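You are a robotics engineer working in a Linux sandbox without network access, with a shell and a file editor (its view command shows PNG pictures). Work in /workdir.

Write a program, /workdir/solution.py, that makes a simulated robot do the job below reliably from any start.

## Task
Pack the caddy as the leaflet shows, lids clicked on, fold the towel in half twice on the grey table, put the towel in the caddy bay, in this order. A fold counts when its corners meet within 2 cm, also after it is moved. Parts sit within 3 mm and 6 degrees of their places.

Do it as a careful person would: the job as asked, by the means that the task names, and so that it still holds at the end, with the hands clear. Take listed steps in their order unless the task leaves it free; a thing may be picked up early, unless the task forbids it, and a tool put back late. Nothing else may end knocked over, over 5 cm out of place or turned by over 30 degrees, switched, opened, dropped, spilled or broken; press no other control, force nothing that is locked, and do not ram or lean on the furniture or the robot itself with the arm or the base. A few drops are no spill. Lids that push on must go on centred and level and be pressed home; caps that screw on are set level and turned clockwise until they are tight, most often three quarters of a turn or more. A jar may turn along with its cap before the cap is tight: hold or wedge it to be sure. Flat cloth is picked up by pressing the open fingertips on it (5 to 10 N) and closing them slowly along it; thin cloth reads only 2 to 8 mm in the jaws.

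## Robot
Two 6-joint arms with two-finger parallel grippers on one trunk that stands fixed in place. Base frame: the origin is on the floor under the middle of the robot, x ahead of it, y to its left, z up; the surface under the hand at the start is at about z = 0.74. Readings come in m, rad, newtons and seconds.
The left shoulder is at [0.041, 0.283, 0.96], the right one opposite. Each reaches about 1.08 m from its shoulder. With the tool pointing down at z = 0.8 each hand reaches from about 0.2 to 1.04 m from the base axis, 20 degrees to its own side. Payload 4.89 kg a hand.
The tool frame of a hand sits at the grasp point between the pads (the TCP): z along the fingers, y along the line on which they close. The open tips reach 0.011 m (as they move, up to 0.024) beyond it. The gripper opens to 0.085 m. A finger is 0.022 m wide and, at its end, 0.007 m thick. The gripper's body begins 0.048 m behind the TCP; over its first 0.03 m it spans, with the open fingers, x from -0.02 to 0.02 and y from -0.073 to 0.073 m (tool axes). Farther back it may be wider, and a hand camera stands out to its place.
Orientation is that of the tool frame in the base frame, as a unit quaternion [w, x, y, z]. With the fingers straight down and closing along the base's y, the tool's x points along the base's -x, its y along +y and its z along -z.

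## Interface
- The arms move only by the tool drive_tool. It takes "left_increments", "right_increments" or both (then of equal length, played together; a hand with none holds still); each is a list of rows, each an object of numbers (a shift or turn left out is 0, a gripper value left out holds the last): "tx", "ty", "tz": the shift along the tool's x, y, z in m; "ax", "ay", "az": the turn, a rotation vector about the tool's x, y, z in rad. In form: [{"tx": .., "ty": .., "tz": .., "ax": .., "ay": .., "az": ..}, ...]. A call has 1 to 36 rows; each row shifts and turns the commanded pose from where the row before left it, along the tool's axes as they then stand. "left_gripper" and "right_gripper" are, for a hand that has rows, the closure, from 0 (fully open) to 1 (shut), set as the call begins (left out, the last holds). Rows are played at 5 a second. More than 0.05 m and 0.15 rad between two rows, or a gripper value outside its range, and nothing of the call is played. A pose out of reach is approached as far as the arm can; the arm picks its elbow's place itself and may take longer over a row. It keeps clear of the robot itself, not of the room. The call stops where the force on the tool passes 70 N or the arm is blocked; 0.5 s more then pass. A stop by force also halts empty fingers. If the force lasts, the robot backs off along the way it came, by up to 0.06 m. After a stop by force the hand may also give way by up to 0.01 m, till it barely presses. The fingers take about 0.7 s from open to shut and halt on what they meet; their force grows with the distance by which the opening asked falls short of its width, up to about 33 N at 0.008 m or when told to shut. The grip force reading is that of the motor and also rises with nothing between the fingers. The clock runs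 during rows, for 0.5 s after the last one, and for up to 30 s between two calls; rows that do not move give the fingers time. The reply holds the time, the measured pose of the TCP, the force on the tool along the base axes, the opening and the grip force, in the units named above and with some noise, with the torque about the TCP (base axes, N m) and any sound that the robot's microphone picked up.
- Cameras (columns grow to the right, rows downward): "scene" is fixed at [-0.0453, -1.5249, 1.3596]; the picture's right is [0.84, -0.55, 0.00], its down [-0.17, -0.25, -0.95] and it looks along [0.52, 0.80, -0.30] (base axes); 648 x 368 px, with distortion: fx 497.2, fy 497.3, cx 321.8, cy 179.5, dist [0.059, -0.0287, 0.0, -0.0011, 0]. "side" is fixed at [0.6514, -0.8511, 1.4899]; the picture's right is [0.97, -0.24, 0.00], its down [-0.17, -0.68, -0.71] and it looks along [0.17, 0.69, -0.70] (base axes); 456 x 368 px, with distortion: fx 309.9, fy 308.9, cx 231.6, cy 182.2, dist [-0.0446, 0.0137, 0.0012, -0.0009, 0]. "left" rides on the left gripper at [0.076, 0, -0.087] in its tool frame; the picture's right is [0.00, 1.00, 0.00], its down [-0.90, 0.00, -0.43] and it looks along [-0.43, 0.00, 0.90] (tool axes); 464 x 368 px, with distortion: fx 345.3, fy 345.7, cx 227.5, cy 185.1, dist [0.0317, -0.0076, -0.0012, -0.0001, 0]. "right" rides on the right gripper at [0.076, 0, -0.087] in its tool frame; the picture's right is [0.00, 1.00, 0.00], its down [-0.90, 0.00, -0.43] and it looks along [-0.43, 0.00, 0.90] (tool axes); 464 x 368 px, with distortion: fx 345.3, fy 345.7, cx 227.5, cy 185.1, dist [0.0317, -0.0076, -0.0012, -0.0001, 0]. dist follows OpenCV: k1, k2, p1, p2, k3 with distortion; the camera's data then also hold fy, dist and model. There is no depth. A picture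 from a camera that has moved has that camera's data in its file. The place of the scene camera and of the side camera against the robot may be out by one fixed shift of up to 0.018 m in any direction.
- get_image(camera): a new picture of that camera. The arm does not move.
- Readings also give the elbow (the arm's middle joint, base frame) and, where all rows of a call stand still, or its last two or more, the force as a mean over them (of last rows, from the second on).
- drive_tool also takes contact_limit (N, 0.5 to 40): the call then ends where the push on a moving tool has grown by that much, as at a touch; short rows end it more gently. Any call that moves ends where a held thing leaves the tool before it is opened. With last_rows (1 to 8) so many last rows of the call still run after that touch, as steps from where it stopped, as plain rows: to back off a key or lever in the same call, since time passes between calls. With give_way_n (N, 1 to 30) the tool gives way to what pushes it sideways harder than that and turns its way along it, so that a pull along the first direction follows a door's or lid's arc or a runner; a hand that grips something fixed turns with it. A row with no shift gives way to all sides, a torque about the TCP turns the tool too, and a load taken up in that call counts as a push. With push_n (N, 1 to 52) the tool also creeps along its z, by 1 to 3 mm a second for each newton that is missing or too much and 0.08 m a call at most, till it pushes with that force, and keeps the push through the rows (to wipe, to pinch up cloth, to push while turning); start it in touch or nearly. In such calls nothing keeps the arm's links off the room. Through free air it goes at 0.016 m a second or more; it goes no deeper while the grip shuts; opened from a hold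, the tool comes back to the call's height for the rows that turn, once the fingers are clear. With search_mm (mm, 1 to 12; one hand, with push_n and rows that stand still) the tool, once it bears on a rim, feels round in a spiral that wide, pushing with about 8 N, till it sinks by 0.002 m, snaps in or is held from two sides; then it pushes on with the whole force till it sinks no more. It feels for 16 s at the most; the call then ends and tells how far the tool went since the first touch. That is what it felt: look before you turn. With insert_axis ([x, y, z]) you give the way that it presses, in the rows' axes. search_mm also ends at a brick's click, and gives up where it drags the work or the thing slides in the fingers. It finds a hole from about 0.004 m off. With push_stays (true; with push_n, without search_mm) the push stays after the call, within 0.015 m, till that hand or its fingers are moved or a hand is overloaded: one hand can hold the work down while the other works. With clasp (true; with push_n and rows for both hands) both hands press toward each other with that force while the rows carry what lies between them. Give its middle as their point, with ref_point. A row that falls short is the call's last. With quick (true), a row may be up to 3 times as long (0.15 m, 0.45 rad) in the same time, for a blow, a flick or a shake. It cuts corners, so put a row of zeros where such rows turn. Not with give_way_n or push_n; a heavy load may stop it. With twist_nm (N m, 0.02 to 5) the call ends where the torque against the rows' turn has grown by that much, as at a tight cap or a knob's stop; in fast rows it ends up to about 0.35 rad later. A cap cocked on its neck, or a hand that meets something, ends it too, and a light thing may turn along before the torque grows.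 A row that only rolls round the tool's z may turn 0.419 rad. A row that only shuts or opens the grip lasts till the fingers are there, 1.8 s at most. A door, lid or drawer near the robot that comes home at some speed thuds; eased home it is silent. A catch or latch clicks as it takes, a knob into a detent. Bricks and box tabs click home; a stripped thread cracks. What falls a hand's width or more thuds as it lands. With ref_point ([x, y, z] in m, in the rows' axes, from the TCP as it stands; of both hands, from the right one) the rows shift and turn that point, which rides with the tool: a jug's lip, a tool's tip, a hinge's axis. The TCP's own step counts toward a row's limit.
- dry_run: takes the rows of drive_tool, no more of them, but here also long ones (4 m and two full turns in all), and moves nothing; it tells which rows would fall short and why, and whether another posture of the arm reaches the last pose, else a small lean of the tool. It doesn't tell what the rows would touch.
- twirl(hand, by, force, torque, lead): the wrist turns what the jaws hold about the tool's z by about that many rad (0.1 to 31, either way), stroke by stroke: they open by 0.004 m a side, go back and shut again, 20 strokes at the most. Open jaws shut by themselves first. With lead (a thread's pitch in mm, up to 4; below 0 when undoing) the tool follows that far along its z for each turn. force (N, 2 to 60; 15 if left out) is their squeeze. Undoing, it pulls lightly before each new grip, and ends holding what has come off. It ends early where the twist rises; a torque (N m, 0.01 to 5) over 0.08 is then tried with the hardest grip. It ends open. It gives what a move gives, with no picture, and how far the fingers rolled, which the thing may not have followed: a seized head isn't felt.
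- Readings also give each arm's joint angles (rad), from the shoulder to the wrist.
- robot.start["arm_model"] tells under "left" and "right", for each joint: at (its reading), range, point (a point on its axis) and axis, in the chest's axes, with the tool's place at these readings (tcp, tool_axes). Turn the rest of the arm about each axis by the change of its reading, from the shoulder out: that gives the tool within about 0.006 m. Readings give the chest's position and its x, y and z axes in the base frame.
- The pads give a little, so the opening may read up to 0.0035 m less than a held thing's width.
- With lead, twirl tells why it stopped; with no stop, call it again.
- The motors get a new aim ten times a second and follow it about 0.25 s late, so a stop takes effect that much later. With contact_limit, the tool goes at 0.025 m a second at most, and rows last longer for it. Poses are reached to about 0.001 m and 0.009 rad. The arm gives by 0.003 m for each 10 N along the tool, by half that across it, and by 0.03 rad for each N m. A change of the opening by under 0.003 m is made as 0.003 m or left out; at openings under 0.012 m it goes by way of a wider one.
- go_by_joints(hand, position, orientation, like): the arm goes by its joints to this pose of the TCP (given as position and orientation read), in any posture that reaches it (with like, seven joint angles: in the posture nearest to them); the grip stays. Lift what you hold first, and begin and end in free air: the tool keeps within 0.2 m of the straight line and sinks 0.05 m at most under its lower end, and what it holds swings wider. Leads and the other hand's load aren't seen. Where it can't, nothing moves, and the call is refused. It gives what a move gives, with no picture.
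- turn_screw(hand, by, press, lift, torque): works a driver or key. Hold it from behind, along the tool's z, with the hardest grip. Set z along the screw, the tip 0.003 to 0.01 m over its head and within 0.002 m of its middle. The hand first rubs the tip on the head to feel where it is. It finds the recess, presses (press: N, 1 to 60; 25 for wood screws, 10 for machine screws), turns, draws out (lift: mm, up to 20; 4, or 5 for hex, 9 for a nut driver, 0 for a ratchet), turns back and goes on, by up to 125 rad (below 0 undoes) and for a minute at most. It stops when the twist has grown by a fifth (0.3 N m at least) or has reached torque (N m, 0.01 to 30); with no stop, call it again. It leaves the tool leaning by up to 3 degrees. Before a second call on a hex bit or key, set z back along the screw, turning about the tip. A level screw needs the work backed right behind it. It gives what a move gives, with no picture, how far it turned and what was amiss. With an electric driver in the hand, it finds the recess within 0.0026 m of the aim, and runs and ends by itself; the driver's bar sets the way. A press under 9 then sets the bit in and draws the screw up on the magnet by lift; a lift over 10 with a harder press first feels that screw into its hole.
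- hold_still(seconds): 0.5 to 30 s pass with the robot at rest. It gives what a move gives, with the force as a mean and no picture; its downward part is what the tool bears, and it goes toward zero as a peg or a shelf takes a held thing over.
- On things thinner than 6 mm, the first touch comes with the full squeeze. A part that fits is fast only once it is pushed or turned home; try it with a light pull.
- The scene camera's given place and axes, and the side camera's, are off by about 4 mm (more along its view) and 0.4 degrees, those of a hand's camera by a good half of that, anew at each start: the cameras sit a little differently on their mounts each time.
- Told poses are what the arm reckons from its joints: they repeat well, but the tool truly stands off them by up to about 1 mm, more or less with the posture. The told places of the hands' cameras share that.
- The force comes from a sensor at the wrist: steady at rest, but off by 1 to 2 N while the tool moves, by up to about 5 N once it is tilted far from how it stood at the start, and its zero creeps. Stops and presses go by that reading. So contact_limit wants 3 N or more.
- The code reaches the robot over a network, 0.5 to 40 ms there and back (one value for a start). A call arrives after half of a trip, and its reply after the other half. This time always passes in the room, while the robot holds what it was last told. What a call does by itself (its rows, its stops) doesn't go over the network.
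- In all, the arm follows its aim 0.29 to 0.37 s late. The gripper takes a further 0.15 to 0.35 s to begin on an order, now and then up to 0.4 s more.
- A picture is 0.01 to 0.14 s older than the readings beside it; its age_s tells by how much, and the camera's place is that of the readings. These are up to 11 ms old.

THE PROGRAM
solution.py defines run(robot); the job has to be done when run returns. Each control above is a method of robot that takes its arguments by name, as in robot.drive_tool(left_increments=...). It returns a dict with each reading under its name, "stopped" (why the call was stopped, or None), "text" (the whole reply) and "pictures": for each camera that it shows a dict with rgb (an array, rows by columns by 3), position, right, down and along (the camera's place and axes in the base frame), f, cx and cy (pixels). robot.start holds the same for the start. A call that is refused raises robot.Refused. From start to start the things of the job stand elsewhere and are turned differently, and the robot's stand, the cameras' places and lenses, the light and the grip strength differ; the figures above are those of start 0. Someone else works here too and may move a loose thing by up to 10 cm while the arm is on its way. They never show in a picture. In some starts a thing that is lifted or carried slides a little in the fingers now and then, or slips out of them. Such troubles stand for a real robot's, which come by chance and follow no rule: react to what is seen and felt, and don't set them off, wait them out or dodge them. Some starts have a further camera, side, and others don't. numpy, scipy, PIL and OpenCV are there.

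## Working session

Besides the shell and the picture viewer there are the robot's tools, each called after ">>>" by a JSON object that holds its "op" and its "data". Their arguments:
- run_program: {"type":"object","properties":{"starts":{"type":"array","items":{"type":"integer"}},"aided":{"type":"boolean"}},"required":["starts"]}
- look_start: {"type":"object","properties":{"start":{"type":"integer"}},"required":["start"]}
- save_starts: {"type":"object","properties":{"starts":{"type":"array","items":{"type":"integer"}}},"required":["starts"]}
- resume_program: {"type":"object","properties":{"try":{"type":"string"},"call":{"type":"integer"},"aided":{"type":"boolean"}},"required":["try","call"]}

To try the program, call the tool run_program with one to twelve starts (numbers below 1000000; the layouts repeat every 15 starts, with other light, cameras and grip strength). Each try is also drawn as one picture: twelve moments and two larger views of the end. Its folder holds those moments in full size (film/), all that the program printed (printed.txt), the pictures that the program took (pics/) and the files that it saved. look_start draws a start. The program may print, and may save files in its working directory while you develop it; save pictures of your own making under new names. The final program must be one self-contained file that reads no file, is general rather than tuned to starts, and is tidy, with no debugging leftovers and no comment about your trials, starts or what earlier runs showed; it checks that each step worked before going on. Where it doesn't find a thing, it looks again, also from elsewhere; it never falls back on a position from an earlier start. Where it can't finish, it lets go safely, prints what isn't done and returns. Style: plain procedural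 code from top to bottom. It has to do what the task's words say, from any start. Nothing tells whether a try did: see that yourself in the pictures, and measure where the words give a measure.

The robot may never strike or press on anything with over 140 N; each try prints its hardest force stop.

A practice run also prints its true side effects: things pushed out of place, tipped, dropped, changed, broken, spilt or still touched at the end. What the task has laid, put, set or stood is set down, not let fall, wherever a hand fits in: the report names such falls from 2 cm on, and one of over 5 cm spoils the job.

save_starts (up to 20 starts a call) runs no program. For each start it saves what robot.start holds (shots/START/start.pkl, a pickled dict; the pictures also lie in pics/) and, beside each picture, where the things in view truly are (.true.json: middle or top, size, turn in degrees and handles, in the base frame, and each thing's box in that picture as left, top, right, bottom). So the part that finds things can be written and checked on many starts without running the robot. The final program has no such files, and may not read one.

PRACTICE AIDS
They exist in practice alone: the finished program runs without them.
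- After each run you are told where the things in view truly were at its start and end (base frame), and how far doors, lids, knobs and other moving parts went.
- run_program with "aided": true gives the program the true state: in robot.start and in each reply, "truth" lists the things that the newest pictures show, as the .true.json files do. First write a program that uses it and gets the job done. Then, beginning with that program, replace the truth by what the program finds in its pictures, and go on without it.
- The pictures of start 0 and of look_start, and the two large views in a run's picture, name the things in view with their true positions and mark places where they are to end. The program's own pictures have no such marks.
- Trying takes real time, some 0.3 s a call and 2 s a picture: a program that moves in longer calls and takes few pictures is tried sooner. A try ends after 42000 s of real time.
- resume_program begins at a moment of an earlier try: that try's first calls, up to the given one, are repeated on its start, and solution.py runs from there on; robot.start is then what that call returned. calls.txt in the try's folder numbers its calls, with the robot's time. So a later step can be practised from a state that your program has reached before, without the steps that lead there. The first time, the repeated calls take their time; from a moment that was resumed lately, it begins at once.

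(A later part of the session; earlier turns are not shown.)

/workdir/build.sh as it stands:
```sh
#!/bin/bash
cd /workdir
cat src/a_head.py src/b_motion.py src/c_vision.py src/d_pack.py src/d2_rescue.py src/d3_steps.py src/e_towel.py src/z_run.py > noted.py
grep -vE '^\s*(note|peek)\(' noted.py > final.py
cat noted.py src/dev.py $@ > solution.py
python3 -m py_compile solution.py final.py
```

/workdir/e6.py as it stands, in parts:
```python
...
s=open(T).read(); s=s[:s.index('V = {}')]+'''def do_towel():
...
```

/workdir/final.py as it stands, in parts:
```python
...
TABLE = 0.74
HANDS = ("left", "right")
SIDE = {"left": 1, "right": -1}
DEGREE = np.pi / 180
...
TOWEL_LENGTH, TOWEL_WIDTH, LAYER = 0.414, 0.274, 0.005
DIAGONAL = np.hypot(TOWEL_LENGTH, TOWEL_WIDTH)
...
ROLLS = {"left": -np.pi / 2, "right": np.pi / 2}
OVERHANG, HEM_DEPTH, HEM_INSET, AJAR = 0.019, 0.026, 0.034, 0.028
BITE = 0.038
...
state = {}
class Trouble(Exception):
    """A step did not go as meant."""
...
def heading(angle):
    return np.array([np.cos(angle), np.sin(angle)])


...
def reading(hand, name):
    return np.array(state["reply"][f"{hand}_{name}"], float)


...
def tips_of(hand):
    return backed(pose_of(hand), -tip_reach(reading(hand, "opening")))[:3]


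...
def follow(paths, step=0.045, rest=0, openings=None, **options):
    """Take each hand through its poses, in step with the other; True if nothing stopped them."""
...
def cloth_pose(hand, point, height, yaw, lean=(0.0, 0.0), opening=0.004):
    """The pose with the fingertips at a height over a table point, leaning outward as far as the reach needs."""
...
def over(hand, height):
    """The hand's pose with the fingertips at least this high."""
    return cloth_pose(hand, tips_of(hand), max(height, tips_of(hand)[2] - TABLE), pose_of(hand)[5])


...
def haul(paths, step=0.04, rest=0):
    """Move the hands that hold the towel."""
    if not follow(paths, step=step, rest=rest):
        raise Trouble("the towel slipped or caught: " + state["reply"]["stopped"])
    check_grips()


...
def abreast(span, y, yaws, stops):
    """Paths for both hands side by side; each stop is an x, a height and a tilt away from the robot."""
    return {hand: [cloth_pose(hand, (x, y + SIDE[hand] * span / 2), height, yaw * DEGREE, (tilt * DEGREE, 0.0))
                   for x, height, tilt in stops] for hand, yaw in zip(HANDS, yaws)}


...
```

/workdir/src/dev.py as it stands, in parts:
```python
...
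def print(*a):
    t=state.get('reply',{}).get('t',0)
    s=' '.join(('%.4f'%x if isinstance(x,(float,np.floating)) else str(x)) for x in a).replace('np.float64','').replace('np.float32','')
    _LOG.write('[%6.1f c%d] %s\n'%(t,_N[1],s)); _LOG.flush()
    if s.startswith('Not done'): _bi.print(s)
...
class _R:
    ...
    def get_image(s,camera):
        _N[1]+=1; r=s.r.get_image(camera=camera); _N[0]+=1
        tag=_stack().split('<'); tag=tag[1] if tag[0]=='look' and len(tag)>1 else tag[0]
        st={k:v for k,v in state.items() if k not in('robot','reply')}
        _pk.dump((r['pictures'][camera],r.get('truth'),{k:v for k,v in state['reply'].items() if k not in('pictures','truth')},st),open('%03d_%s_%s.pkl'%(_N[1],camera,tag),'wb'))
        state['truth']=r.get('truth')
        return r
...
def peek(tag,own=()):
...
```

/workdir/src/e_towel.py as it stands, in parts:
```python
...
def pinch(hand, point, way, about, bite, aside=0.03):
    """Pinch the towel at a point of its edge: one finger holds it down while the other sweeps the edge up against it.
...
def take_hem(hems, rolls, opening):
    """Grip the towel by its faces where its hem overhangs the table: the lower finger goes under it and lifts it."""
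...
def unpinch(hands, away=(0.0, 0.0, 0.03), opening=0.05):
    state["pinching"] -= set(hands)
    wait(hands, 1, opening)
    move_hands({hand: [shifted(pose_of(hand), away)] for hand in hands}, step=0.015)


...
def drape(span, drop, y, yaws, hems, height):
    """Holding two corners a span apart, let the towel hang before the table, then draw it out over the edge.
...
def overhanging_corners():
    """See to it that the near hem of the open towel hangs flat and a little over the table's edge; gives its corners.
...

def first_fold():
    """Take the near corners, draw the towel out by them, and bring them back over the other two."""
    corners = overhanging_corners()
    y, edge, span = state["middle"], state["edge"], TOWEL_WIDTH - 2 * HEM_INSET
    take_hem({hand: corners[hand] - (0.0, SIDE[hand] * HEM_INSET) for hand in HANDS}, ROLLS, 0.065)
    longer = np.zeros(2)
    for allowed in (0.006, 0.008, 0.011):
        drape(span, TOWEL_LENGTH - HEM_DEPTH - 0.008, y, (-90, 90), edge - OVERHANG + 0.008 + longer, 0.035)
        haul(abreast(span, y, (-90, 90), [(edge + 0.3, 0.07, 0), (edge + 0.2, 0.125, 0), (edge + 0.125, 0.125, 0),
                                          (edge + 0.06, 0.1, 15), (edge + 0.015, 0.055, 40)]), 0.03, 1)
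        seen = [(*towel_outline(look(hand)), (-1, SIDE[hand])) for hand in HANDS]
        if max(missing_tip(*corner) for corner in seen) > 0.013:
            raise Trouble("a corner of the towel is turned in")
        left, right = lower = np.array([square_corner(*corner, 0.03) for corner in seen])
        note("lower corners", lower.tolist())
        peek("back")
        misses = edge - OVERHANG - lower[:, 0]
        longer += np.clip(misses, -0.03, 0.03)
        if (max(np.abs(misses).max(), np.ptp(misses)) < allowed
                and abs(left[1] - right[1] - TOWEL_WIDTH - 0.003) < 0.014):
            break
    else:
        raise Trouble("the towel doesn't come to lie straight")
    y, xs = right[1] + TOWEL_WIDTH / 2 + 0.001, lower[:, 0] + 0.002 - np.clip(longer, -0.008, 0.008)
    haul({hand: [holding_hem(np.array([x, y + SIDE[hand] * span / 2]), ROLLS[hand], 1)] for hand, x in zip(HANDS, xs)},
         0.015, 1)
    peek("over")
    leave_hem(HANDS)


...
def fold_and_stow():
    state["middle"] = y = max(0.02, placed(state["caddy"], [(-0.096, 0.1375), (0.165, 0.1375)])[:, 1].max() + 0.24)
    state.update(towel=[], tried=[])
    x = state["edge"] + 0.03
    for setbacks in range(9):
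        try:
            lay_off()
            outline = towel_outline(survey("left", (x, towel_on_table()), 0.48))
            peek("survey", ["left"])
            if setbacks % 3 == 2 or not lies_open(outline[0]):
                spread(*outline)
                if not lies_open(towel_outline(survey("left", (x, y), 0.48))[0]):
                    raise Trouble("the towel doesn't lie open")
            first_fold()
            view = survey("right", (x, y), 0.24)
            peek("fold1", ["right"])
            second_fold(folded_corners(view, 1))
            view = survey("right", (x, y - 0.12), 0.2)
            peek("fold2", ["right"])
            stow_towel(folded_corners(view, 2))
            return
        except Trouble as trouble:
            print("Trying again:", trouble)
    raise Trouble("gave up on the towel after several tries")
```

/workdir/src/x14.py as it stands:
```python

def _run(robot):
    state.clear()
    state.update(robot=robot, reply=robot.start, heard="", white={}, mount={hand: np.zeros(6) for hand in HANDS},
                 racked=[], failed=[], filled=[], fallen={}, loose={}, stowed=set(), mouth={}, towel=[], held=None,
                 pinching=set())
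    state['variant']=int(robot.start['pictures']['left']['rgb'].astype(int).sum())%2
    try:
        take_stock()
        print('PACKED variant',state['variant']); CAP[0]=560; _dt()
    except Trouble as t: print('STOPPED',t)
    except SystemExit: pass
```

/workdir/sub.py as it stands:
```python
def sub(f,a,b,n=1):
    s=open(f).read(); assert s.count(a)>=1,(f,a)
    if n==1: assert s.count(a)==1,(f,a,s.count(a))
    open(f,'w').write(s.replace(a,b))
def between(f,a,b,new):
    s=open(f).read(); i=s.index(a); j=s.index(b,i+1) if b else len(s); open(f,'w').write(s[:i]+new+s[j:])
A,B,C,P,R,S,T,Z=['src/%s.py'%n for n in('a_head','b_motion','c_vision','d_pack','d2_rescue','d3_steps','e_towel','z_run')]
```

```bash
cd /workdir && for s in 23 31 19 1 34 16; do echo "== $s"; grep -E "round|beneath|Trying|PEEK (pinched|trailed|hang2|draped)|triangle corners" runs/035_start$s/log.txt | sed -E 's/^\[ *([0-9]+)\.[0-9] (c[0-9]+)\] /\1 \2 /; s/ d \[.*top/ top/; s/PEEK //; s/(0\.[0-9]{3})[0-9]+/\1/g; s/array//g' | awk '/round 1/{p=1} /round 2/{p=0} p' | cut -c1-230 | head -8; done; ls runs/035_start23 | grep -E "draped|triangle|trailed" | head -30; cat mont.py
```

```text
== 23
158 c104 round 1 -109 True
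174 c114 pinched [[618, 7, 3], [865, -113, 3], [702, 201, 2], [851, 344, 9]] top 34 tips [[703, 201, 2]]
188 c120 trailed [[677, -46, 8], [833, 87, 13], [822, 396, 37], [725, 248, 3]] top 46 tips [[822, 397, 38]]
202 c131 pinched [[685, -10, 4], [833, 85, 13], [822, 396, 37], [725, 248, 3]] top 46 tips [[822, 397, 38], [691, -10, 4]]
207 c134 hang2 [[511, -94, 110], [524, 3, -128], [514, 312, 108], [462, 156, -71]] top 121 tips [[515, 313, 109], [515, -90, 110]]
211 c136 draped [[851, -92, 12], [630, 10, 4], [854, 311, 11], [677, 141, 9]] top 29 tips [[855, 312, 12], [855, -89, 11]]
218 c141 triangle corners [(([ 0.885, -0.034]), (0.347), 121, (0.42)), (([0.681, 0.157 ]), (0.232), 154, (1.21)), (([0.618 , 0.026]), (0.371), 92, (0.13))]
218 c141 beneath [(0.371)]
== 31
94 c65 round 1 -112 True
110 c76 pinched [[629, 6, 3], [847, -110, 3], [709, 204, 4], [858, 326, 28]] top 39 tips [[711, 205, 3]]
124 c82 trailed [[694, -38, 3], [851, 134, 3], [825, 398, 38], [653, 238, 9]] top 48 tips [[820, 398, 38]]
137 c93 pinched [[700, -3, 8], [851, 135, 3], [825, 397, 38], [653, 238, 9]] top 48 tips [[820, 398, 38], [702, 0, 5]]
144 c96 hang2 [[515, -92, 114], [522, -8, -116], [519, 309, 110], [466, 148, -45]] top 125 tips [[516, 312, 110], [516, -89, 109]]
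147 c98 draped [[856, -92, 22], [638, 2, 6], [858, 309, 12], [710, 128, 19]] top 43 tips [[855, 311, 12], [856, -90, 18]]
155 c103 triangle corners [(([0.634, 0.011]), (0.373), 95, (0.16))]
155 c103 beneath [(0.372)]
== 19
93 c65 round 1 -103 True
108 c75 pinched [[656, 9, 3], [863, -101, 3], [675, 203, 3], [879, 330, 3]] top 34 tips [[677, 206, 2]]
122 c81 trailed [[802, -59, 4], [794, 219, 3], [827, 396, 38], [621, 274, 17]] top 49 tips [[822, 397, 38]]
136 c92 pinched [[793, -21, 6], [795, 221, 3], [827, 396, 38], [621, 275, 17]] top 49 tips [[822, 397, 38], [789, -21, 7]]
142 c95 hang2 [[522, -95, 102], [538, 4, -133], [519, 309, 109], [470, 202, -91]] top 122 tips [[515, 312, 109], [515, -90, 109]]
145 c97 draped [[856, -95, 3], [620, 21, 3], [858, 310, 13], [645, 196, 17]] top 27 tips [[855, 313, 13], [856, -88, 14]]
152 c102 triangle corners [(([0.620, 0.028]), (0.368), 92, (0.1)), (([0.650, 0.203]), (0.232), 104, (0.31))]
152 c102 beneath [(0.368)]
== 1
162 c104 round 1 -107 True
177 c114 pinched [[656, 8, 3], [871, -99, 3], [667, 204, 2], [876, 331, 3]] top 35 tips [[668, 205, 2]]
191 c120 trailed [[723, -47, 3], [836, 44, 6], [825, 399, 41], [706, 305, 17]] top 52 tips [[821, 401, 42]]
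206 c131 pinched [[729, -11, 5], [836, 44, 5], [825, 399, 42], [706, 306, 17]] top 52 tips [[821, 401, 42], [730, -8, 5]]
212 c134 hang2 [[518, -93, 110], [553, -10, -112], [519, 309, 110], [472, 196, -90]] top 122 tips [[517, 312, 110], [516, -90, 109]]
215 c136 draped [[857, -92, 11], [633, 5, 3], [858, 307, 11], [646, 185, 17]] top 26 tips [[856, 310, 12], [855, -89, 11]]
222 c141 triangle corners [(([0.649, 0.196]), (0.235), 105, (0.37)), (([0.623, 0.020]), (0.371), 94, (0.15))]
222 c141 beneath [(0.371)]
== 34
94 c65 round 1 -101 True
109 c75 pinched [[658, 4, 3], [860, -103, 3], [680, 201, 3], [881, 329, 3]] top 38 tips [[681, 200, 2]]
123 c81 trailed [[643, -44, 27], [873, 12, 8], [820, 400, 40], [788, 170, 8]] top 50 tips [[819, 401, 39]]
136 c91 pinched [[651, -12, 25], [873, 12, 8], [820, 401, 40], [788, 171, 8]] top 50 tips [[819, 400, 40], [664, -9, 2]]
142 c94 hang2 [[505, -96, 134], [598, -6, -100], [516, 312, 109], [535, 126, -16]] top 134 tips [[516, 312, 109], [516, -90, 109]]
145 c96 draped [[844, -95, 37], [656, -23, 3], [855, 312, 11], [739, 118, 9]] top 41 tips [[855, 311, 11], [855, -89, 13]]
152 c101 triangle corners [(([ 0.655 , -0.023]), (0.390), 93, (0.15))]
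152 c101 beneath [(0.390)]
== 16
93 c65 round 1 -110 True
109 c75 pinched [[628, 2, 3], [853, -108, 3], [706, 197, 3], [856, 331, 24]] top 45 tips [[708, 199, 2]]
123 c81 trailed [[738, -56, 3], [825, 42, 41], [828, 399, 41], [762, 264, 3]] top 50 tips [[822, 400, 41]]
136 c91 pinched [[739, -20, 2], [824, 44, 43], [828, 399, 41], [762, 264, 3]] top 51 tips [[822, 400, 41], [739, -19, 2]]
142 c94 hang2 [[516, -90, 110], [516, 11, -128], [519, 309, 111], [475, 218, -100]] top 120 tips [[515, 312, 111], [515, -90, 110]]
145 c96 draped [[856, -89, 14], [623, 18, 10], [860, 310, 13], [633, 212, 13]] top 27 tips [[856, 313, 14], [855, -88, 14]]
152 c101 triangle corners [(([0.637 , 0.218]), (0.237), 96, (0.14)), (([0.615, 0.028]), (0.371), 96, (0.17))]
152 c101 beneath [(0.237), (0.371)]
042_scene_trailed.png
081_scene_trailed.png
096_scene_draped.png
101_right_lay_triangle.pkl
120_scene_trailed.png
136_scene_draped.png
141_right_lay_triangle.pkl
160_scene_trailed.png
176_scene_draped.png
181_right_lay_triangle.pkl
200_scene_trailed.png
216_scene_draped.png
221_right_lay_triangle.pkl
236_scene_draped.png
273_scene_draped.png
import sys, cv2, numpy as np
def mont(ims, out, cols=3, scale=1.0, labels=None):
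    ims=[cv2.imread(i) if isinstance(i,str) else i for i in ims]
    ims=[cv2.resize(i,None,fx=scale,fy=scale,interpolation=cv2.INTER_CUBIC if scale>1 else cv2.INTER_AREA) for i in ims]
    ims=[cv2.cvtColor(i,cv2.COLOR_GRAY2BGR) if i.ndim==2 else i for i in ims]
    h=max(i.shape[0] for i in ims); w=max(i.shape[1] for i in ims)
    rows=(len(ims)+cols-1)//cols
    M=np.zeros((rows*h,cols*w,3),np.uint8)
    for k,i in enumerate(ims):
        i=i.copy()
        if labels: cv2.putText(i,str(labels[k]),(4,14),cv2.FONT_HERSHEY_SIMPLEX,0.5,(0,255,255),1,cv2.LINE_AA)
        M[k//cols*h:k//cols*h+i.shape[0],k%cols*w:k%cols*w+i.shape[1]]=i
    cv2.imwrite(out,M)
if __name__=='__main__':
    f=sys.argv[4:]
    mont(f,sys.argv[1],int(sys.argv[2]),float(sys.argv[3]),[ '/'.join(x.split('/')[-3::2]) for x in f])
```

```bash
cd /workdir && sed -n '88,97p' runs/035_start31/calls.txt | cut -c1-160; sed -n '126,134p' runs/035_start23/calls.txt | cut -c1-160; grep -E "calibrated" runs/035_start31/log.txt | cut -c1-200; python3 mont.py v/m1.png 2 1.0 runs/035_start31/096_scene_hang2.png runs/035_start31/098_scene_draped.png runs/035_start16/094_scene_hang2.png runs/035_start16/096_scene_draped.png 2>&1 | tail -1; ls runs/035_start31 | grep -E "^(09|10)"
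```

```text
88 132.6 s drive_tool
89 133.6 s drive_tool
90 135.2 s drive_tool
91 136.8 s drive_tool
92 137.9 s drive_tool
93 138.0 s get_image
94 139.6 s drive_tool
95 144.0 s drive_tool
96 144.0 s get_image
97 147.0 s drive_tool
126 197.3 s drive_tool
127 198.3 s drive_tool
128 199.3 s drive_tool
129 200.9 s drive_tool
130 202.1 s drive_tool
131 202.1 s get_image
132 203.5 s drive_tool
133 207.9 s drive_tool
134 207.9 s get_image
[  19.0 c13] calibrated [ 0.7298 -0.416  -0.0733] [-1.8176 -0.0272 -0.9387 -0.7251 -0.8746  3.6931] edge 0.5958
093_scene_pinched.png
096_scene_hang2.png
098_scene_draped.png
103_right_lay_triangle.pkl
108_left_edge_near.pkl
```

View /workdir/v/m1.png

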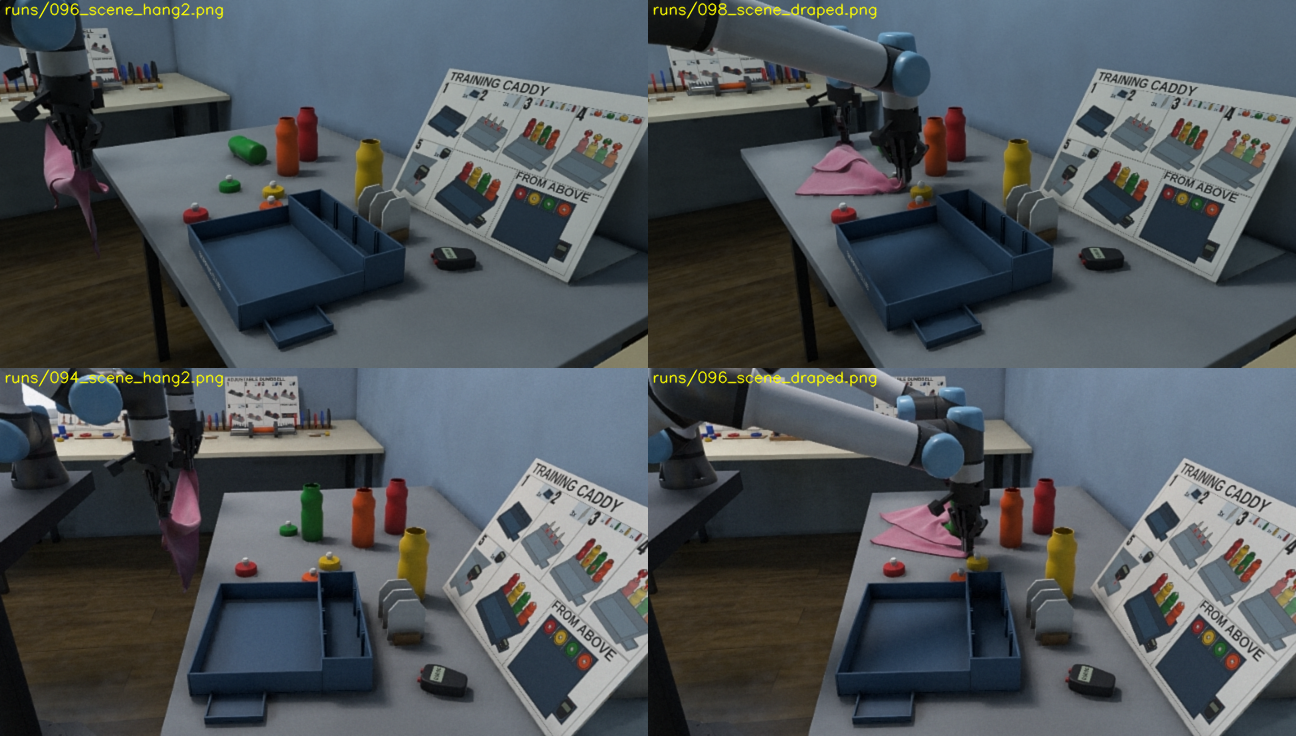

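```bash
cd /workdir && cat > src/x15.py <<'E'

def _init(robot):
    state.clear()
    state.update(robot=robot, reply=robot.start, heard="", white={}, mount={hand: np.zeros(6) for hand in HANDS},
                 racked=[], failed=[], filled=[], fallen={}, loose={}, stowed=set(), mouth={}, towel=[], held=None, pinching=set(HANDS))
    state['edge']=0.5958; state['middle']=tips_of('left')[1]-0.38
def tr(tag):
    r=state['robot'].r.get_image(camera='scene'); cv2.imwrite('t_%s.png'%tag,r['pictures']['scene']['rgb'][:,:,::-1])
    t=[x for x in r['truth'] if x['name']=='towel']
    c=np.array(t[0]['own_corners']) if t else np.zeros((4,3))
    _bi.print(tag,np.round(1000*(c-[0,0,TABLE])).astype(int).tolist(),[(np.round(reading(h,'force'),1).tolist(),round(float(reading(h,'opening'))*1000,1)) for h in HANDS])
def _run(robot):
    _init(robot)
    span=DIAGONAL-2*BITE-0.018; y=state['middle']+span/2-0.11; edge=state['edge']; yaws=(-30,30)
    haul({hand: [over(hand, 0.12)] for hand in HANDS})
    haul(abreast(span, y, yaws, [(edge + 0.05, 0.34, 0), (edge - 0.08, 0.34, 0),(edge-0.08,0.2,0)]), rest=3); tr('s0')
    for more in (8,16,22,28,34,40):
        follow(abreast(span+more/1000, y, yaws, [(edge - 0.08, 0.2, 0)]),step=0.004, rest=3); tr('s%d'%more)
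        if max(abs(reading(h,'force')[1]) for h in HANDS)>4: break
    follow(abreast(span, y, yaws, [(edge - 0.08, 0.2, 0)]),step=0.004, rest=3); tr('back')
E
./build.sh src/x15.py
```

```text
(no output)
```

>>> {"op": "resume_program", "data": {"try": "035_start31", "call": 93, "aided": true}}

```text
start 31: the program ran to its end; ended at 155 s after 17 calls; force stops 0; side effects: tc towel is still touched; picture: runs/036_start31/film.png
truly, at the start (base frame, m): training caddy middle [0.761, -0.446, 0.77], turned -94.0 degrees; caddy divider middle [0.965, -0.374, 0.782], turned -90.0 degrees; caddy divider middle [0.965, -0.41, 0.782], turned -90.0 degrees; caddy divider middle [0.965, -0.446, 0.782], turned -90.0 degrees; black stopwatch middle [0.991, -0.564, 0.75], turned 61.0 degrees; sports bottle middle [1.068, 0.045, 0.81], turned -91.0 degrees; sports bottle middle [1.016, -0.297, 0.81], turned 11.0 degrees; sports bottle middle [0.755, 0.022, 0.81], turned 39.0 degrees; sports bottle middle [0.969, -0.03, 0.81], turned -19.0 degrees; bottle lid middle [0.688, -0.177, 0.757], turned 40.0 degrees; bottle lid middle [0.868, -0.135, 0.757], turned -15.0 degrees; bottle lid middle [0.775, -0.079, 0.757], turned 149.0 degrees; bottle lid middle [0.83, -0.22, 0.757], turned -128.0 degrees; towel middle [0.798, 0.245, 0.756], its own corners [[0.873, 0.335, 0.746], [0.881, 0.179, 0.743], [0.746, 0.131, 0.762], [0.642, 0.351, 0.743]], 42% lying open; grey table top [0.945, -0.175, 0.74], turned -90.0 degrees; caddy bay top [0.73, -0.416, 0.744], turned -94.0 degrees
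truly, at the end (base frame, m): training caddy middle [0.761, -0.446, 0.77], turned -94.0 degrees; caddy divider middle [0.965, -0.374, 0.782], turned -90.0 degrees; caddy divider middle [0.965, -0.41, 0.782], turned -90.0 degrees; caddy divider middle [0.965, -0.446, 0.782], turned -90.0 degrees; black stopwatch middle [0.991, -0.564, 0.75], turned 61.0 degrees; sports bottle middle [1.068, 0.045, 0.81], turned -91.0 degrees; sports bottle middle [1.016, -0.297, 0.81], turned 11.0 degrees; sports bottle middle [0.932, 0.14, 0.767], turned 4.0 degrees; sports bottle middle [0.969, -0.03, 0.81], turned -19.0 degrees; bottle lid middle [0.688, -0.175, 0.757], turned 37.0 degrees; bottle lid middle [0.872, -0.143, 0.757], turned -16.0 degrees; bottle lid middle [0.805, -0.057, 0.757], turned 165.0 degrees; bottle lid middle [0.83, -0.22, 0.757], turned -128.0 degrees; towel middle [0.505, 0.094, 0.862], its own corners [[0.516, -0.095, 0.945], [0.515, -0.009, 0.715], [0.518, 0.308, 0.94], [0.468, 0.156, 0.774]], 27% lying open; grey table top [0.945, -0.175, 0.74], turned -90.0 degrees; caddy bay top [0.73, -0.416, 0.744], turned -94.0 degrees
s0 [[515, -94, 204], [520, -11, -26], [519, 307, 199], [464, 145, 45]] [([0.2, -0.9, 0.5], 3.2), ([-0.1, 0.6, 0.7], 5.2)]
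s8 [[516, -99, 205], [521, -9, -22], [519, 312, 200], [462, 143, 54]] [([0.0, -1.1, 1.1], 3.2), ([-1.0, 1.3, 0.2], 5.2)]
s16 [[515, -104, 205], [518, -8, -20], [519, 315, 200], [466, 142, 59]] [([0.3, -0.9, 0.3], 3.2), ([0.2, 1.0, 0.4], 5.2)]
s22 [[515, -106, 204], [515, -6, -19], [519, 318, 201], [466, 143, 62]] [([0.4, -0.9, 0.8], 3.2), ([-0.4, 0.8, 0.3], 5.2)]
s28 [[515, -109, 206], [514, -5, -14], [519, 322, 199], [467, 144, 65]] [([-0.1, -1.4, 0.5], 3.2), ([-0.2, 1.0, 1.0], 5.2)]
s34 [[516, -112, 204], [511, -3, -13], [519, 324, 200], [468, 146, 65]] [([0.2, -1.0, 0.8], 3.2), ([-0.8, 1.6, 0.6], 5.2)]
s40 [[515, -115, 204], [508, 0, -9], [519, 328, 200], [466, 149, 67]] [([0.4, -1.6, 1.0], 3.2), ([-0.4, 1.9, 0.4], 5.2)]
back [[516, -95, 205], [515, -9, -25], [518, 308, 200], [468, 156, 34]] [([0.5, -0.9, 0.8], 3.2), ([-0.7, -0.8, 0.9], 5.2)]
```

```bash
cd /workdir; d=$(ls -d runs/036_* | tail -1); cat $d/printed.txt; tail -5 $d/log.txt | cut -c1-200
```

```text
s0 [[515, -94, 204], [520, -11, -26], [519, 307, 199], [464, 145, 45]] [([0.2, -0.9, 0.5], 3.2), ([-0.1, 0.6, 0.7], 5.2)]
s8 [[516, -99, 205], [521, -9, -22], [519, 312, 200], [462, 143, 54]] [([0.0, -1.1, 1.1], 3.2), ([-1.0, 1.3, 0.2], 5.2)]
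s16 [[515, -104, 205], [518, -8, -20], [519, 315, 200], [466, 142, 59]] [([0.3, -0.9, 0.3], 3.2), ([0.2, 1.0, 0.4], 5.2)]
s22 [[515, -106, 204], [515, -6, -19], [519, 318, 201], [466, 143, 62]] [([0.4, -0.9, 0.8], 3.2), ([-0.4, 0.8, 0.3], 5.2)]
s28 [[515, -109, 206], [514, -5, -14], [519, 322, 199], [467, 144, 65]] [([-0.1, -1.4, 0.5], 3.2), ([-0.2, 1.0, 1.0], 5.2)]
s34 [[516, -112, 204], [511, -3, -13], [519, 324, 200], [468, 146, 65]] [([0.2, -1.0, 0.8], 3.2), ([-0.8, 1.6, 0.6], 5.2)]
s40 [[515, -115, 204], [508, 0, -9], [519, 328, 200], [466, 149, 67]] [([0.4, -1.6, 1.0], 3.2), ([-0.4, 1.9, 0.4], 5.2)]
back [[516, -95, 205], [515, -9, -25], [518, 308, 200], [468, 156, 34]] [([0.5, -0.9, 0.8], 3.2), ([-0.7, -0.8, 0.9], 5.2)]
[ 139.6 c1] holding [('right', array(0.0061), array([-0.5,  0.2,  1.1])), ('left', array(0.0032), array([ 0. , -0.6,  0.7]))]
[ 144.0 c2] holding [('right', array(0.0052), array([-0.1,  0.6,  0.7])), ('left', array(0.0032), array([ 0.2, -0.9,  0.5]))]
[ 155.4 c9] wall 69.3301
```

```bash
cd /workdir && cp src/x15.py src/x16.py && python3 - <<'E'
s=open('/workdir/src/x16.py').read()
i=s.index("    for more in")
s=s[:i]+'''    def go(tag,more=0,yl=-30,yr=30,zl=0.2,zr=0.2):
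        sp=np.sqrt((span+more/1000)**2-(zl-zr)**2)
        follow({'left':[cloth_pose('left',(edge-0.08,y+sp/2),zl,yl*DEGREE)],'right':[cloth_pose('right',(edge-0.08,y-sp/2),zr,yr*DEGREE)]},step=0.02,rest=3); tr(tag)
    go('slack40',-40); go('slack90',-90); go('back')
    go('yaw-70',yl=-70); go('back'); go('yaw10',yl=10); go('yaw50',yl=50); go('back')
    go('lefthigh',zl=0.42); go('back'); go('righthigh',zr=0.42); go('back')
'''
open('/workdir/src/x16.py','w').write(s)
E
./build.sh src/x16.py
```

```text
(no output)
```

>>> {"op": "resume_program", "data": {"try": "035_start31", "call": 93, "aided": true}}

```text
start 31: the program ran to its end; ended at 176 s after 27 calls; force stops 0; side effects: tc towel is still touched; picture: runs/037_start31/film.png
truly, at the start (base frame, m): training caddy middle [0.761, -0.446, 0.77], turned -94.0 degrees; caddy divider middle [0.965, -0.374, 0.782], turned -90.0 degrees; caddy divider middle [0.965, -0.41, 0.782], turned -90.0 degrees; caddy divider middle [0.965, -0.446, 0.782], turned -90.0 degrees; black stopwatch middle [0.991, -0.564, 0.75], turned 61.0 degrees; sports bottle middle [1.068, 0.045, 0.81], turned -91.0 degrees; sports bottle middle [1.016, -0.297, 0.81], turned 11.0 degrees; sports bottle middle [0.755, 0.022, 0.81], turned 39.0 degrees; sports bottle middle [0.969, -0.03, 0.81], turned -19.0 degrees; bottle lid middle [0.688, -0.177, 0.757], turned 40.0 degrees; bottle lid middle [0.868, -0.135, 0.757], turned -15.0 degrees; bottle lid middle [0.775, -0.079, 0.757], turned 149.0 degrees; bottle lid middle [0.83, -0.22, 0.757], turned -128.0 degrees; towel middle [0.798, 0.245, 0.756], its own corners [[0.873, 0.335, 0.746], [0.881, 0.179, 0.743], [0.746, 0.131, 0.762], [0.642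, 0.351, 0.743]], 42% lying open; grey table top [0.945, -0.175, 0.74], turned -90.0 degrees; caddy bay top [0.73, -0.416, 0.744], turned -94.0 degrees
truly, at the end (base frame, m): training caddy middle [0.761, -0.446, 0.77], turned -94.0 degrees; caddy divider middle [0.965, -0.374, 0.782], turned -90.0 degrees; caddy divider middle [0.965, -0.41, 0.782], turned -90.0 degrees; caddy divider middle [0.965, -0.446, 0.782], turned -90.0 degrees; black stopwatch middle [0.991, -0.564, 0.75], turned 61.0 degrees; sports bottle middle [1.068, 0.045, 0.81], turned -91.0 degrees; sports bottle middle [1.016, -0.297, 0.81], turned 11.0 degrees; sports bottle middle [0.932, 0.14, 0.767], turned 4.0 degrees; sports bottle middle [0.969, -0.03, 0.81], turned -19.0 degrees; bottle lid middle [0.688, -0.175, 0.757], turned 37.0 degrees; bottle lid middle [0.872, -0.143, 0.757], turned -16.0 degrees; bottle lid middle [0.805, -0.057, 0.757], turned 165.0 degrees; bottle lid middle [0.83, -0.22, 0.757], turned -128.0 degrees; towel middle [0.505, 0.094, 0.863], its own corners [[0.515, -0.093, 0.945], [0.516, -0.009, 0.713], [0.519, 0.307, 0.94], [0.467, 0.152, 0.78]], 28% lying open; grey table top [0.945, -0.175, 0.74], turned -90.0 degrees; caddy bay top [0.73, -0.416, 0.744], turned -94.0 degrees
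s0 [[516, -95, 205], [518, -12, -26], [518, 306, 199], [462, 144, 46]] [([0.1, -0.9, 0.3], 3.2), ([0.2, 0.6, -0.3], 5.2)]
slack40 [[515, -74, 205], [538, -18, -33], [519, 288, 200], [467, 150, 23]] [([0.1, -0.4, 1.1], 3.2), ([-0.7, 0.6, -0.5], 5.2)]
slack90 [[515, -50, 205], [548, -27, -39], [520, 262, 200], [471, 156, 3]] [([0.9, -0.4, 0.8], 3.2), ([-1.0, 0.2, 0.2], 5.2)]
back [[515, -95, 205], [527, -11, -25], [519, 307, 200], [462, 145, 47]] [([0.4, -0.9, 0.7], 3.2), ([-0.2, 1.2, -0.4], 5.2)]
yaw-70 [[515, -95, 205], [518, -8, -25], [516, 307, 200], [472, 154, 52]] [([0.2, -1.0, 0.8], 3.2), ([-0.4, 1.3, -0.4], 5.2)]
back [[515, -95, 205], [531, -11, -25], [519, 308, 201], [465, 149, 43]] [([0.2, -0.6, 0.9], 3.2), ([-0.7, 1.4, -0.1], 5.2)]
yaw10 [[515, -95, 205], [516, -3, -23], [520, 310, 200], [471, 146, 36]] [([-0.3, -0.6, 0.4], 3.2), ([-0.7, 1.5, 0.0], 5.2)]
yaw50 [[515, -95, 204], [521, 2, -20], [520, 314, 200], [477, 145, 34]] [([0.4, -0.7, 0.4], 3.2), ([-1.4, 1.6, 0.1], 5.2)]
back [[515, -95, 204], [513, -9, -26], [519, 307, 200], [470, 149, 41]] [([0.7, -0.7, 0.1], 3.2), ([-1.2, 1.5, -0.1], 5.2)]
lefthigh [[515, -62, 204], [559, 116, 65], [519, 276, 421], [474, 215, 200]] [([0.3, 0.0, 0.1], 3.2), ([-0.8, 0.5, 0.1], 5.2)]
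back [[515, -95, 204], [513, -9, -26], [518, 307, 200], [468, 149, 43]] [([0.3, -0.7, 0.9], 3.2), ([-0.2, 0.7, 0.4], 5.2)]
righthigh [[515, -64, 424], [524, -106, 178], [519, 275, 200], [460, 63, 152]] [([0.1, -0.5, 1.0], 3.2), ([-1.7, 0.6, -0.7], 5.2)]
back [[515, -93, 205], [516, -9, -27], [519, 307, 200], [467, 152, 40]] [([0.3, -1.1, 0.7], 3.2), ([-1.0, 0.2, 1.0], 5.2)]
```

```bash
cd /workdir && for s in 34 33 38; do echo "== $s"; grep -E "round|beneath|Trying|PEEK (pinched|trailed|survey)|trail length" runs/035_start$s/log.txt | sed -E 's/^\[ *([0-9]+)\.[0-9] (c[0-9]+)\] /\1 \2 /; s/ open.*top/ top/; s/PEEK //; s/(0\.[0-9]{3})[0-9]+/\1/g; s/array//g' | awk -v s=$s '(s==34 && $1>150 && $1<480) || (s==33 && $1>345) || (s==38 && $1>60 && $1<240)' | grep -v "^[0-9]* c[0-9]* round" | cut -c1-190 | head -34; done
```

```text
== 34
152 c101 beneath [(0.390)]
171 c114 pinched [[870, -106, 20], [688, -5, 2], [860, 318, 8], [738, 118, 9]] d [209, 424, 260, 366, 133, 234] top 49 tips [[688, -4, 2]]
183 c120 trailed [[829, 185, 25], [822, 400, 41], [768, 65, 3], [702, 16, 14]] d [216, 136, 212, 341, 403, 83] top 52 tips [[819, 400, 40]]
183 c120 trail length 0.403 [0.698 0.015]
204 c134 pinched [[828, 183, 23], [811, 415, 17], [770, 49, 6], [694, 44, 18]] d [233, 147, 193, 368, 389, 77] top 41 tips [[695, 51, 4]]
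218 c140 trailed [[792, 25, 3], [799, 64, 5], [894, 396, 45], [818, 397, 55]] d [40, 387, 377, 348, 337, 77] top 64 tips [[820, 398, 39]]
218 c140 trail length 0.379 [0.727 0.03 ]
240 c154 pinched [[775, 51, 3], [798, 70, 7], [898, 415, 0], [851, 423, -8]] d [30, 384, 380, 359, 357, 48] top 27 tips [[748, 63, 2]]
253 c160 trailed [[850, 382, 42], [682, 241, 12], [678, -19, 3], [760, 37, 4]] d [221, 438, 359, 260, 219, 99] top 54 tips [[823, 396, 38]]
253 c160 trail length 0.439 [ 0.677  -0.018]
266 c170 pinched [[851, 382, 42], [682, 241, 12], [681, 18, 3], [759, 36, 4]] d [222, 404, 360, 223, 219, 80] top 54 tips [[823, 396, 38], [679, 20, 3]]
281 c180 beneath [(0.360)]
302 c193 pinched [[898, 314, 27], [754, 153, 13], [861, -102, 9], [662, 44, 3]] d [216, 418, 359, 277, 143, 247] top 41 tips [[663, 46, 2]]
316 c199 trailed [[771, 17, 3], [688, -21, 13], [845, 170, 29], [824, 399, 41]] d [92, 172, 388, 248, 442, 230] top 51 tips [[820, 399, 40]]
316 c199 trail length 0.441 [ 0.689 -0.022]
330 c209 pinched [[772, 19, 3], [690, 10, 20], [845, 170, 29], [824, 399, 41]] d [84, 170, 385, 223, 412, 230] top 51 tips [[820, 399, 39], [690, 15, 2]]
346 c219 beneath [(0.118)]
352 c222 Trying again: can't make out a short side of the towel
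361 c229 survey [[882, 41, 3], [855, -104, 16], [809, 281, 3], [855, 338, 18]] d [148, 251, 299, 388, 442, 75] top 42 tips []
367 c232 Trying again: a move was stopped: stopped in row 3 (left hand): the force on the tool passed its limit at 144 N (the readings are from after the stop); the commanded pose is now the
378 c239 survey [[882, 41, 3], [855, -104, 16], [809, 281, 3], [855, 338, 18]] d [148, 251, 299, 388, 442, 75] top 42 tips []
395 c250 pinched [[882, 40, 3], [834, -74, 20], [809, 281, 3], [855, 338, 18]] d [125, 252, 300, 356, 413, 75] top 41 tips [[836, -72, 3]]
408 c256 trailed [[791, 269, 3], [820, 401, 58], [718, 41, 26], [685, 39, 9]] d [146, 241, 253, 376, 389, 37] top 58 tips [[820, 401, 41]]
408 c256 trail length 0.409 [0.735 0.001]
428 c270 pinched [[790, 268, 3], [827, 422, 8], [715, 46, 9], [681, 52, 11]] d [158, 234, 242, 392, 398, 35] top 31 tips [[728, 38, 7]]
441 c276 trailed [[753, 114, 27], [698, 151, 3], [808, 411, 35], [781, 371, 50]] d [70, 302, 260, 284, 240, 51] top 67 tips [[818, 401, 41]]
441 c276 trail length 0.347 [0.714 0.069]
462 c290 pinched [[751, 120, 23], [701, 151, 3], [818, 437, -16], [765, 386, 28]] d [62, 326, 266, 310, 245, 86] top 41 tips [[713, 106, 3]]
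475 c296 trailed [[684, 319, 3], [801, 342, 35], [771, 69, 3], [706, 114, 8]] d [123, 265, 206, 277, 248, 79] top 63 tips [[821, 401, 41]]
475 c296 trail length 0.335 [0.748 0.073]
== 33
384 c231 survey [[702, 107, 4], [814, 171, 3], [815, 157, 12], [650, 128, 10]] d [129, 124, 56, 17, 170, 168] top 71 tips []
398 c242 pinched [[704, 113, 5], [814, 172, 3], [814, 156, 12], [674, 153, 13]] d [125, 118, 51, 18, 142, 140] top 69 tips [[675, 158, 6]]
412 c248 trailed [[770, 18, 20], [758, 15, 3], [954, 353, 4], [823, 399, 50]] d [21, 383, 386, 391, 392, 146] top 61 tips [[821, 401, 41]]
412 c248 trail length 0.391 [0.756 0.015]
430 c261 pinched [[772, 25, 6], [758, 19, 3], [954, 354, 4], [863, 408, 9]] d [16, 376, 394, 388, 403, 106] top 44 tips [[765, 54, 37]]
430 c261 Trying again: the towel isn't in the fingers
440 c269 survey [[774, 28, 8], [759, 19, 3], [954, 354, 4], [863, 408, 9]] d [18, 372, 390, 388, 403, 106] top 46 tips []
456 c280 pinched [[774, 28, 7], [759, 19, 3], [953, 356, 4], [865, 402, 12]] d [18, 374, 385, 389, 397, 100] top 45 tips [[807, 392, 5]]
471 c286 trailed [[768, 134, 3], [743, 99, 3], [868, 294, 23], [877, 378, 19]] d [43, 190, 268, 232, 310, 85] top 61 tips [[822, 400, 40]]
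471 c286 trail length 0.392 [0.685  0.032]
492 c300 pinched [[768, 133, 3], [744, 100, 3], [870, 287, 23], [869, 394, 3]] d [41, 186, 280, 226, 319, 109] top 55 tips [[703, 64, 4]]
505 c306 trailed [[935, 303, 3], [794, 336, 9], [647, 51, 7], [721, 82, 3]] d [145, 383, 308, 321, 264, 80] top 58 tips [[819, 398, 37]]
505 c306 trail length 0.388 [0.644  0.050]
525 c320 pinched [[935, 304, 3], [791, 332, 9], [652, 85, 6], [722, 81, 3]] d [147, 358, 308, 283, 260, 70] top 41 tips [[650, 88, 3]]
538 c326 trailed [[693, -30, 5], [795, 122, 2], [823, 398, 44], [693, 230, 23]] d [183, 449, 261, 281, 150, 213] top 53 tips [[820, 400, 40]]
538 c326 trail length 0.447 [ 0.694 -0.03 ]
551 c336 pinched [[702, 4, 15], [794, 122, 2], [823, 398, 44], [694, 231, 23]] d [150, 413, 227, 281, 149, 212] top 53 tips [[819, 399, 40], [699, 7, 2]]
== 38
61 c42 trailed [[732, 173, 3], [739, -61, 3], [776, 337, 3], [824, 398, 39]] d [234, 170, 246, 400, 468, 86] top 53 tips [[818, 399, 38]]
61 c42 trail length 0.466 [ 0.739 -0.061]
74 c53 pinched [[732, 173, 3], [742, -42, 4], [776, 337, 3], [824, 398, 39]] d [215, 170, 246, 381, 449, 86] top 53 tips [[818, 399, 39], [742, -22, 16]]
74 c53 Trying again: the towel isn't in the fingers
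99 c65 survey [[777, 40, 3], [759, -85, 7], [867, 128, 34], [750, 252, 17]] d [126, 130, 214, 240, 337, 171] top 56 tips []
112 c75 pinched [[777, 40, 3], [759, -85, 7], [828, 140, 40], [750, 252, 17]] d [126, 118, 214, 238, 337, 138] top 55 tips [[830, 147, 38]]
115 c77 Trying again: the towel slipped or caught: stopped in row 10 (left hand): the held thing left the tool; the commanded pose is now the measured one
126 c85 survey [[777, 40, 3], [759, -85, 7], [756, 101, 29], [728, 253, 20]] d [126, 70, 219, 187, 340, 155] top 56 tips []
131 c88 Trying again: a move was stopped: stopped in row 3 (left hand): the force on the tool passed its limit at 195 N (the readings are from after the stop); the commanded pose is now the 
141 c95 survey [[777, 40, 3], [758, -79, 2], [756, 101, 29], [728, 253, 20]] d [121, 70, 219, 182, 334, 155] top 57 tips []
158 c106 pinched [[777, 40, 3], [758, -79, 2], [754, 106, 26], [729, 251, 20]] d [121, 74, 217, 187, 332, 147] top 56 tips [[789, 172, 4]]
172 c112 trailed [[800, 92, 4], [672, 99, 9], [835, 349, 20], [895, 338, 3]] d [128, 260, 264, 299, 327, 63] top 56 tips [[822, 398, 39]]
172 c112 trail length 0.394 [0.716 0.018]
193 c126 pinched [[802, 92, 4], [672, 100, 8], [835, 348, 19], [890, 342, 15]] d [130, 259, 265, 297, 326, 55] top 38 tips [[727, 56, 7]]
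207 c132 trailed [[763, 336, 52], [760, 374, 21], [610, 92, 3], [769, 17, 34]] d [49, 292, 320, 320, 357, 179] top 63 tips [[820, 399, 41]]
207 c132 trail length 0.386 [0.772 0.016]
226 c145 pinched [[749, 360, 35], [756, 390, 15], [610, 92, 3], [778, 17, 30]] d [37, 304, 344, 332, 374, 186] top 41 tips [[782, 53, 38]]
226 c145 Trying again: the towel isn't in the fingers
237 c153 survey [[749, 360, 35], [756, 390, 15], [610, 92, 3], [779, 16, 29]] d [37, 304, 345, 332, 375, 187] top 41 tips []
```

```bash
cd /workdir && cp src/e_towel.py e_towel_looped.py && cp src_bak_033/e_towel.py src/e_towel.py && python3 - <<'E'
from sub import *
sub(T,'''def first_fold():
    """Take the near corners, draw the towel out by them, and bring them back over the other two."""
    corners = overhanging_corners()
    y, edge, span = state["middle"], state["edge"], TOWEL_WIDTH - 2 * HEM_INSET
    take_hem({hand: corners[hand] - (0.0, SIDE[hand] * HEM_INSET) for hand in HANDS}, ROLLS, 0.065)
    longer = np.zeros(2)
    for allowed in (0.006, 0.008, 0.011):
        drape(span, TOWEL_LENGTH - HEM_DEPTH - 0.008, y, (-90, 90), edge - OVERHANG + 0.008 + longer, 0.035)
''','''def take_near_hem():
    corners = overhanging_corners()
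    take_hem({hand: corners[hand] - (0.0, SIDE[hand] * HEM_INSET) for hand in HANDS}, ROLLS, 0.065)


def draw_out(hems, height):
    """Drape the towel by the hem in the hands, which turns it over; its other hem comes to lie at the x's given."""
    drape(TOWEL_WIDTH - 2 * HEM_INSET, TOWEL_LENGTH - HEM_DEPTH - 0.008, state["middle"], (-90, 90), hems, height)


def turn_over():
    """A pinch leaves a corner creased. Turn the towel over, so that the creases will point into the fold.

    The one corner that has none yet ends on top; it gets one, which holds it down on the others.
    """
    hem = state["edge"] - OVERHANG - 0.004
    take_near_hem()
    draw_out((hem, hem), 0.025)
    unpinch(HANDS, (0.025, 0.0, 0.025))
    peek("turned")
    tip = np.array([hem + TOWEL_LENGTH - 0.01, state["middle"] + TOWEL_WIDTH / 2])
    pinch("left", tip, heading(-135 * DEGREE), -45 * DEGREE, BITE)
    unpinch(["left"])


def first_fold():
    """Take the near corners, draw the towel out by them, and bring them back over the other two."""
    y, edge, span = state["middle"], state["edge"], TOWEL_WIDTH - 2 * HEM_INSET
    take_near_hem()
    longer = np.zeros(2)
    for allowed in (0.006, 0.008, 0.011):
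        draw_out(edge - OVERHANG + 0.008 + longer, 0.035)
''')
sub(T,'lower[:, 0] + 0.002 - np.clip','lower[:, 0] + 0.002 + 0.006 * state["variant"] - np.clip')
sub(T,'''                    raise Trouble("the towel doesn't lie open")
''','''                    raise Trouble("the towel doesn't lie open")
                turn_over()
''')
E
sed -i 's/CAP\[0\]=560/CAP[0]=470/' src/x14.py; ./build.sh src/x14.py
```

```text
(no output)
```

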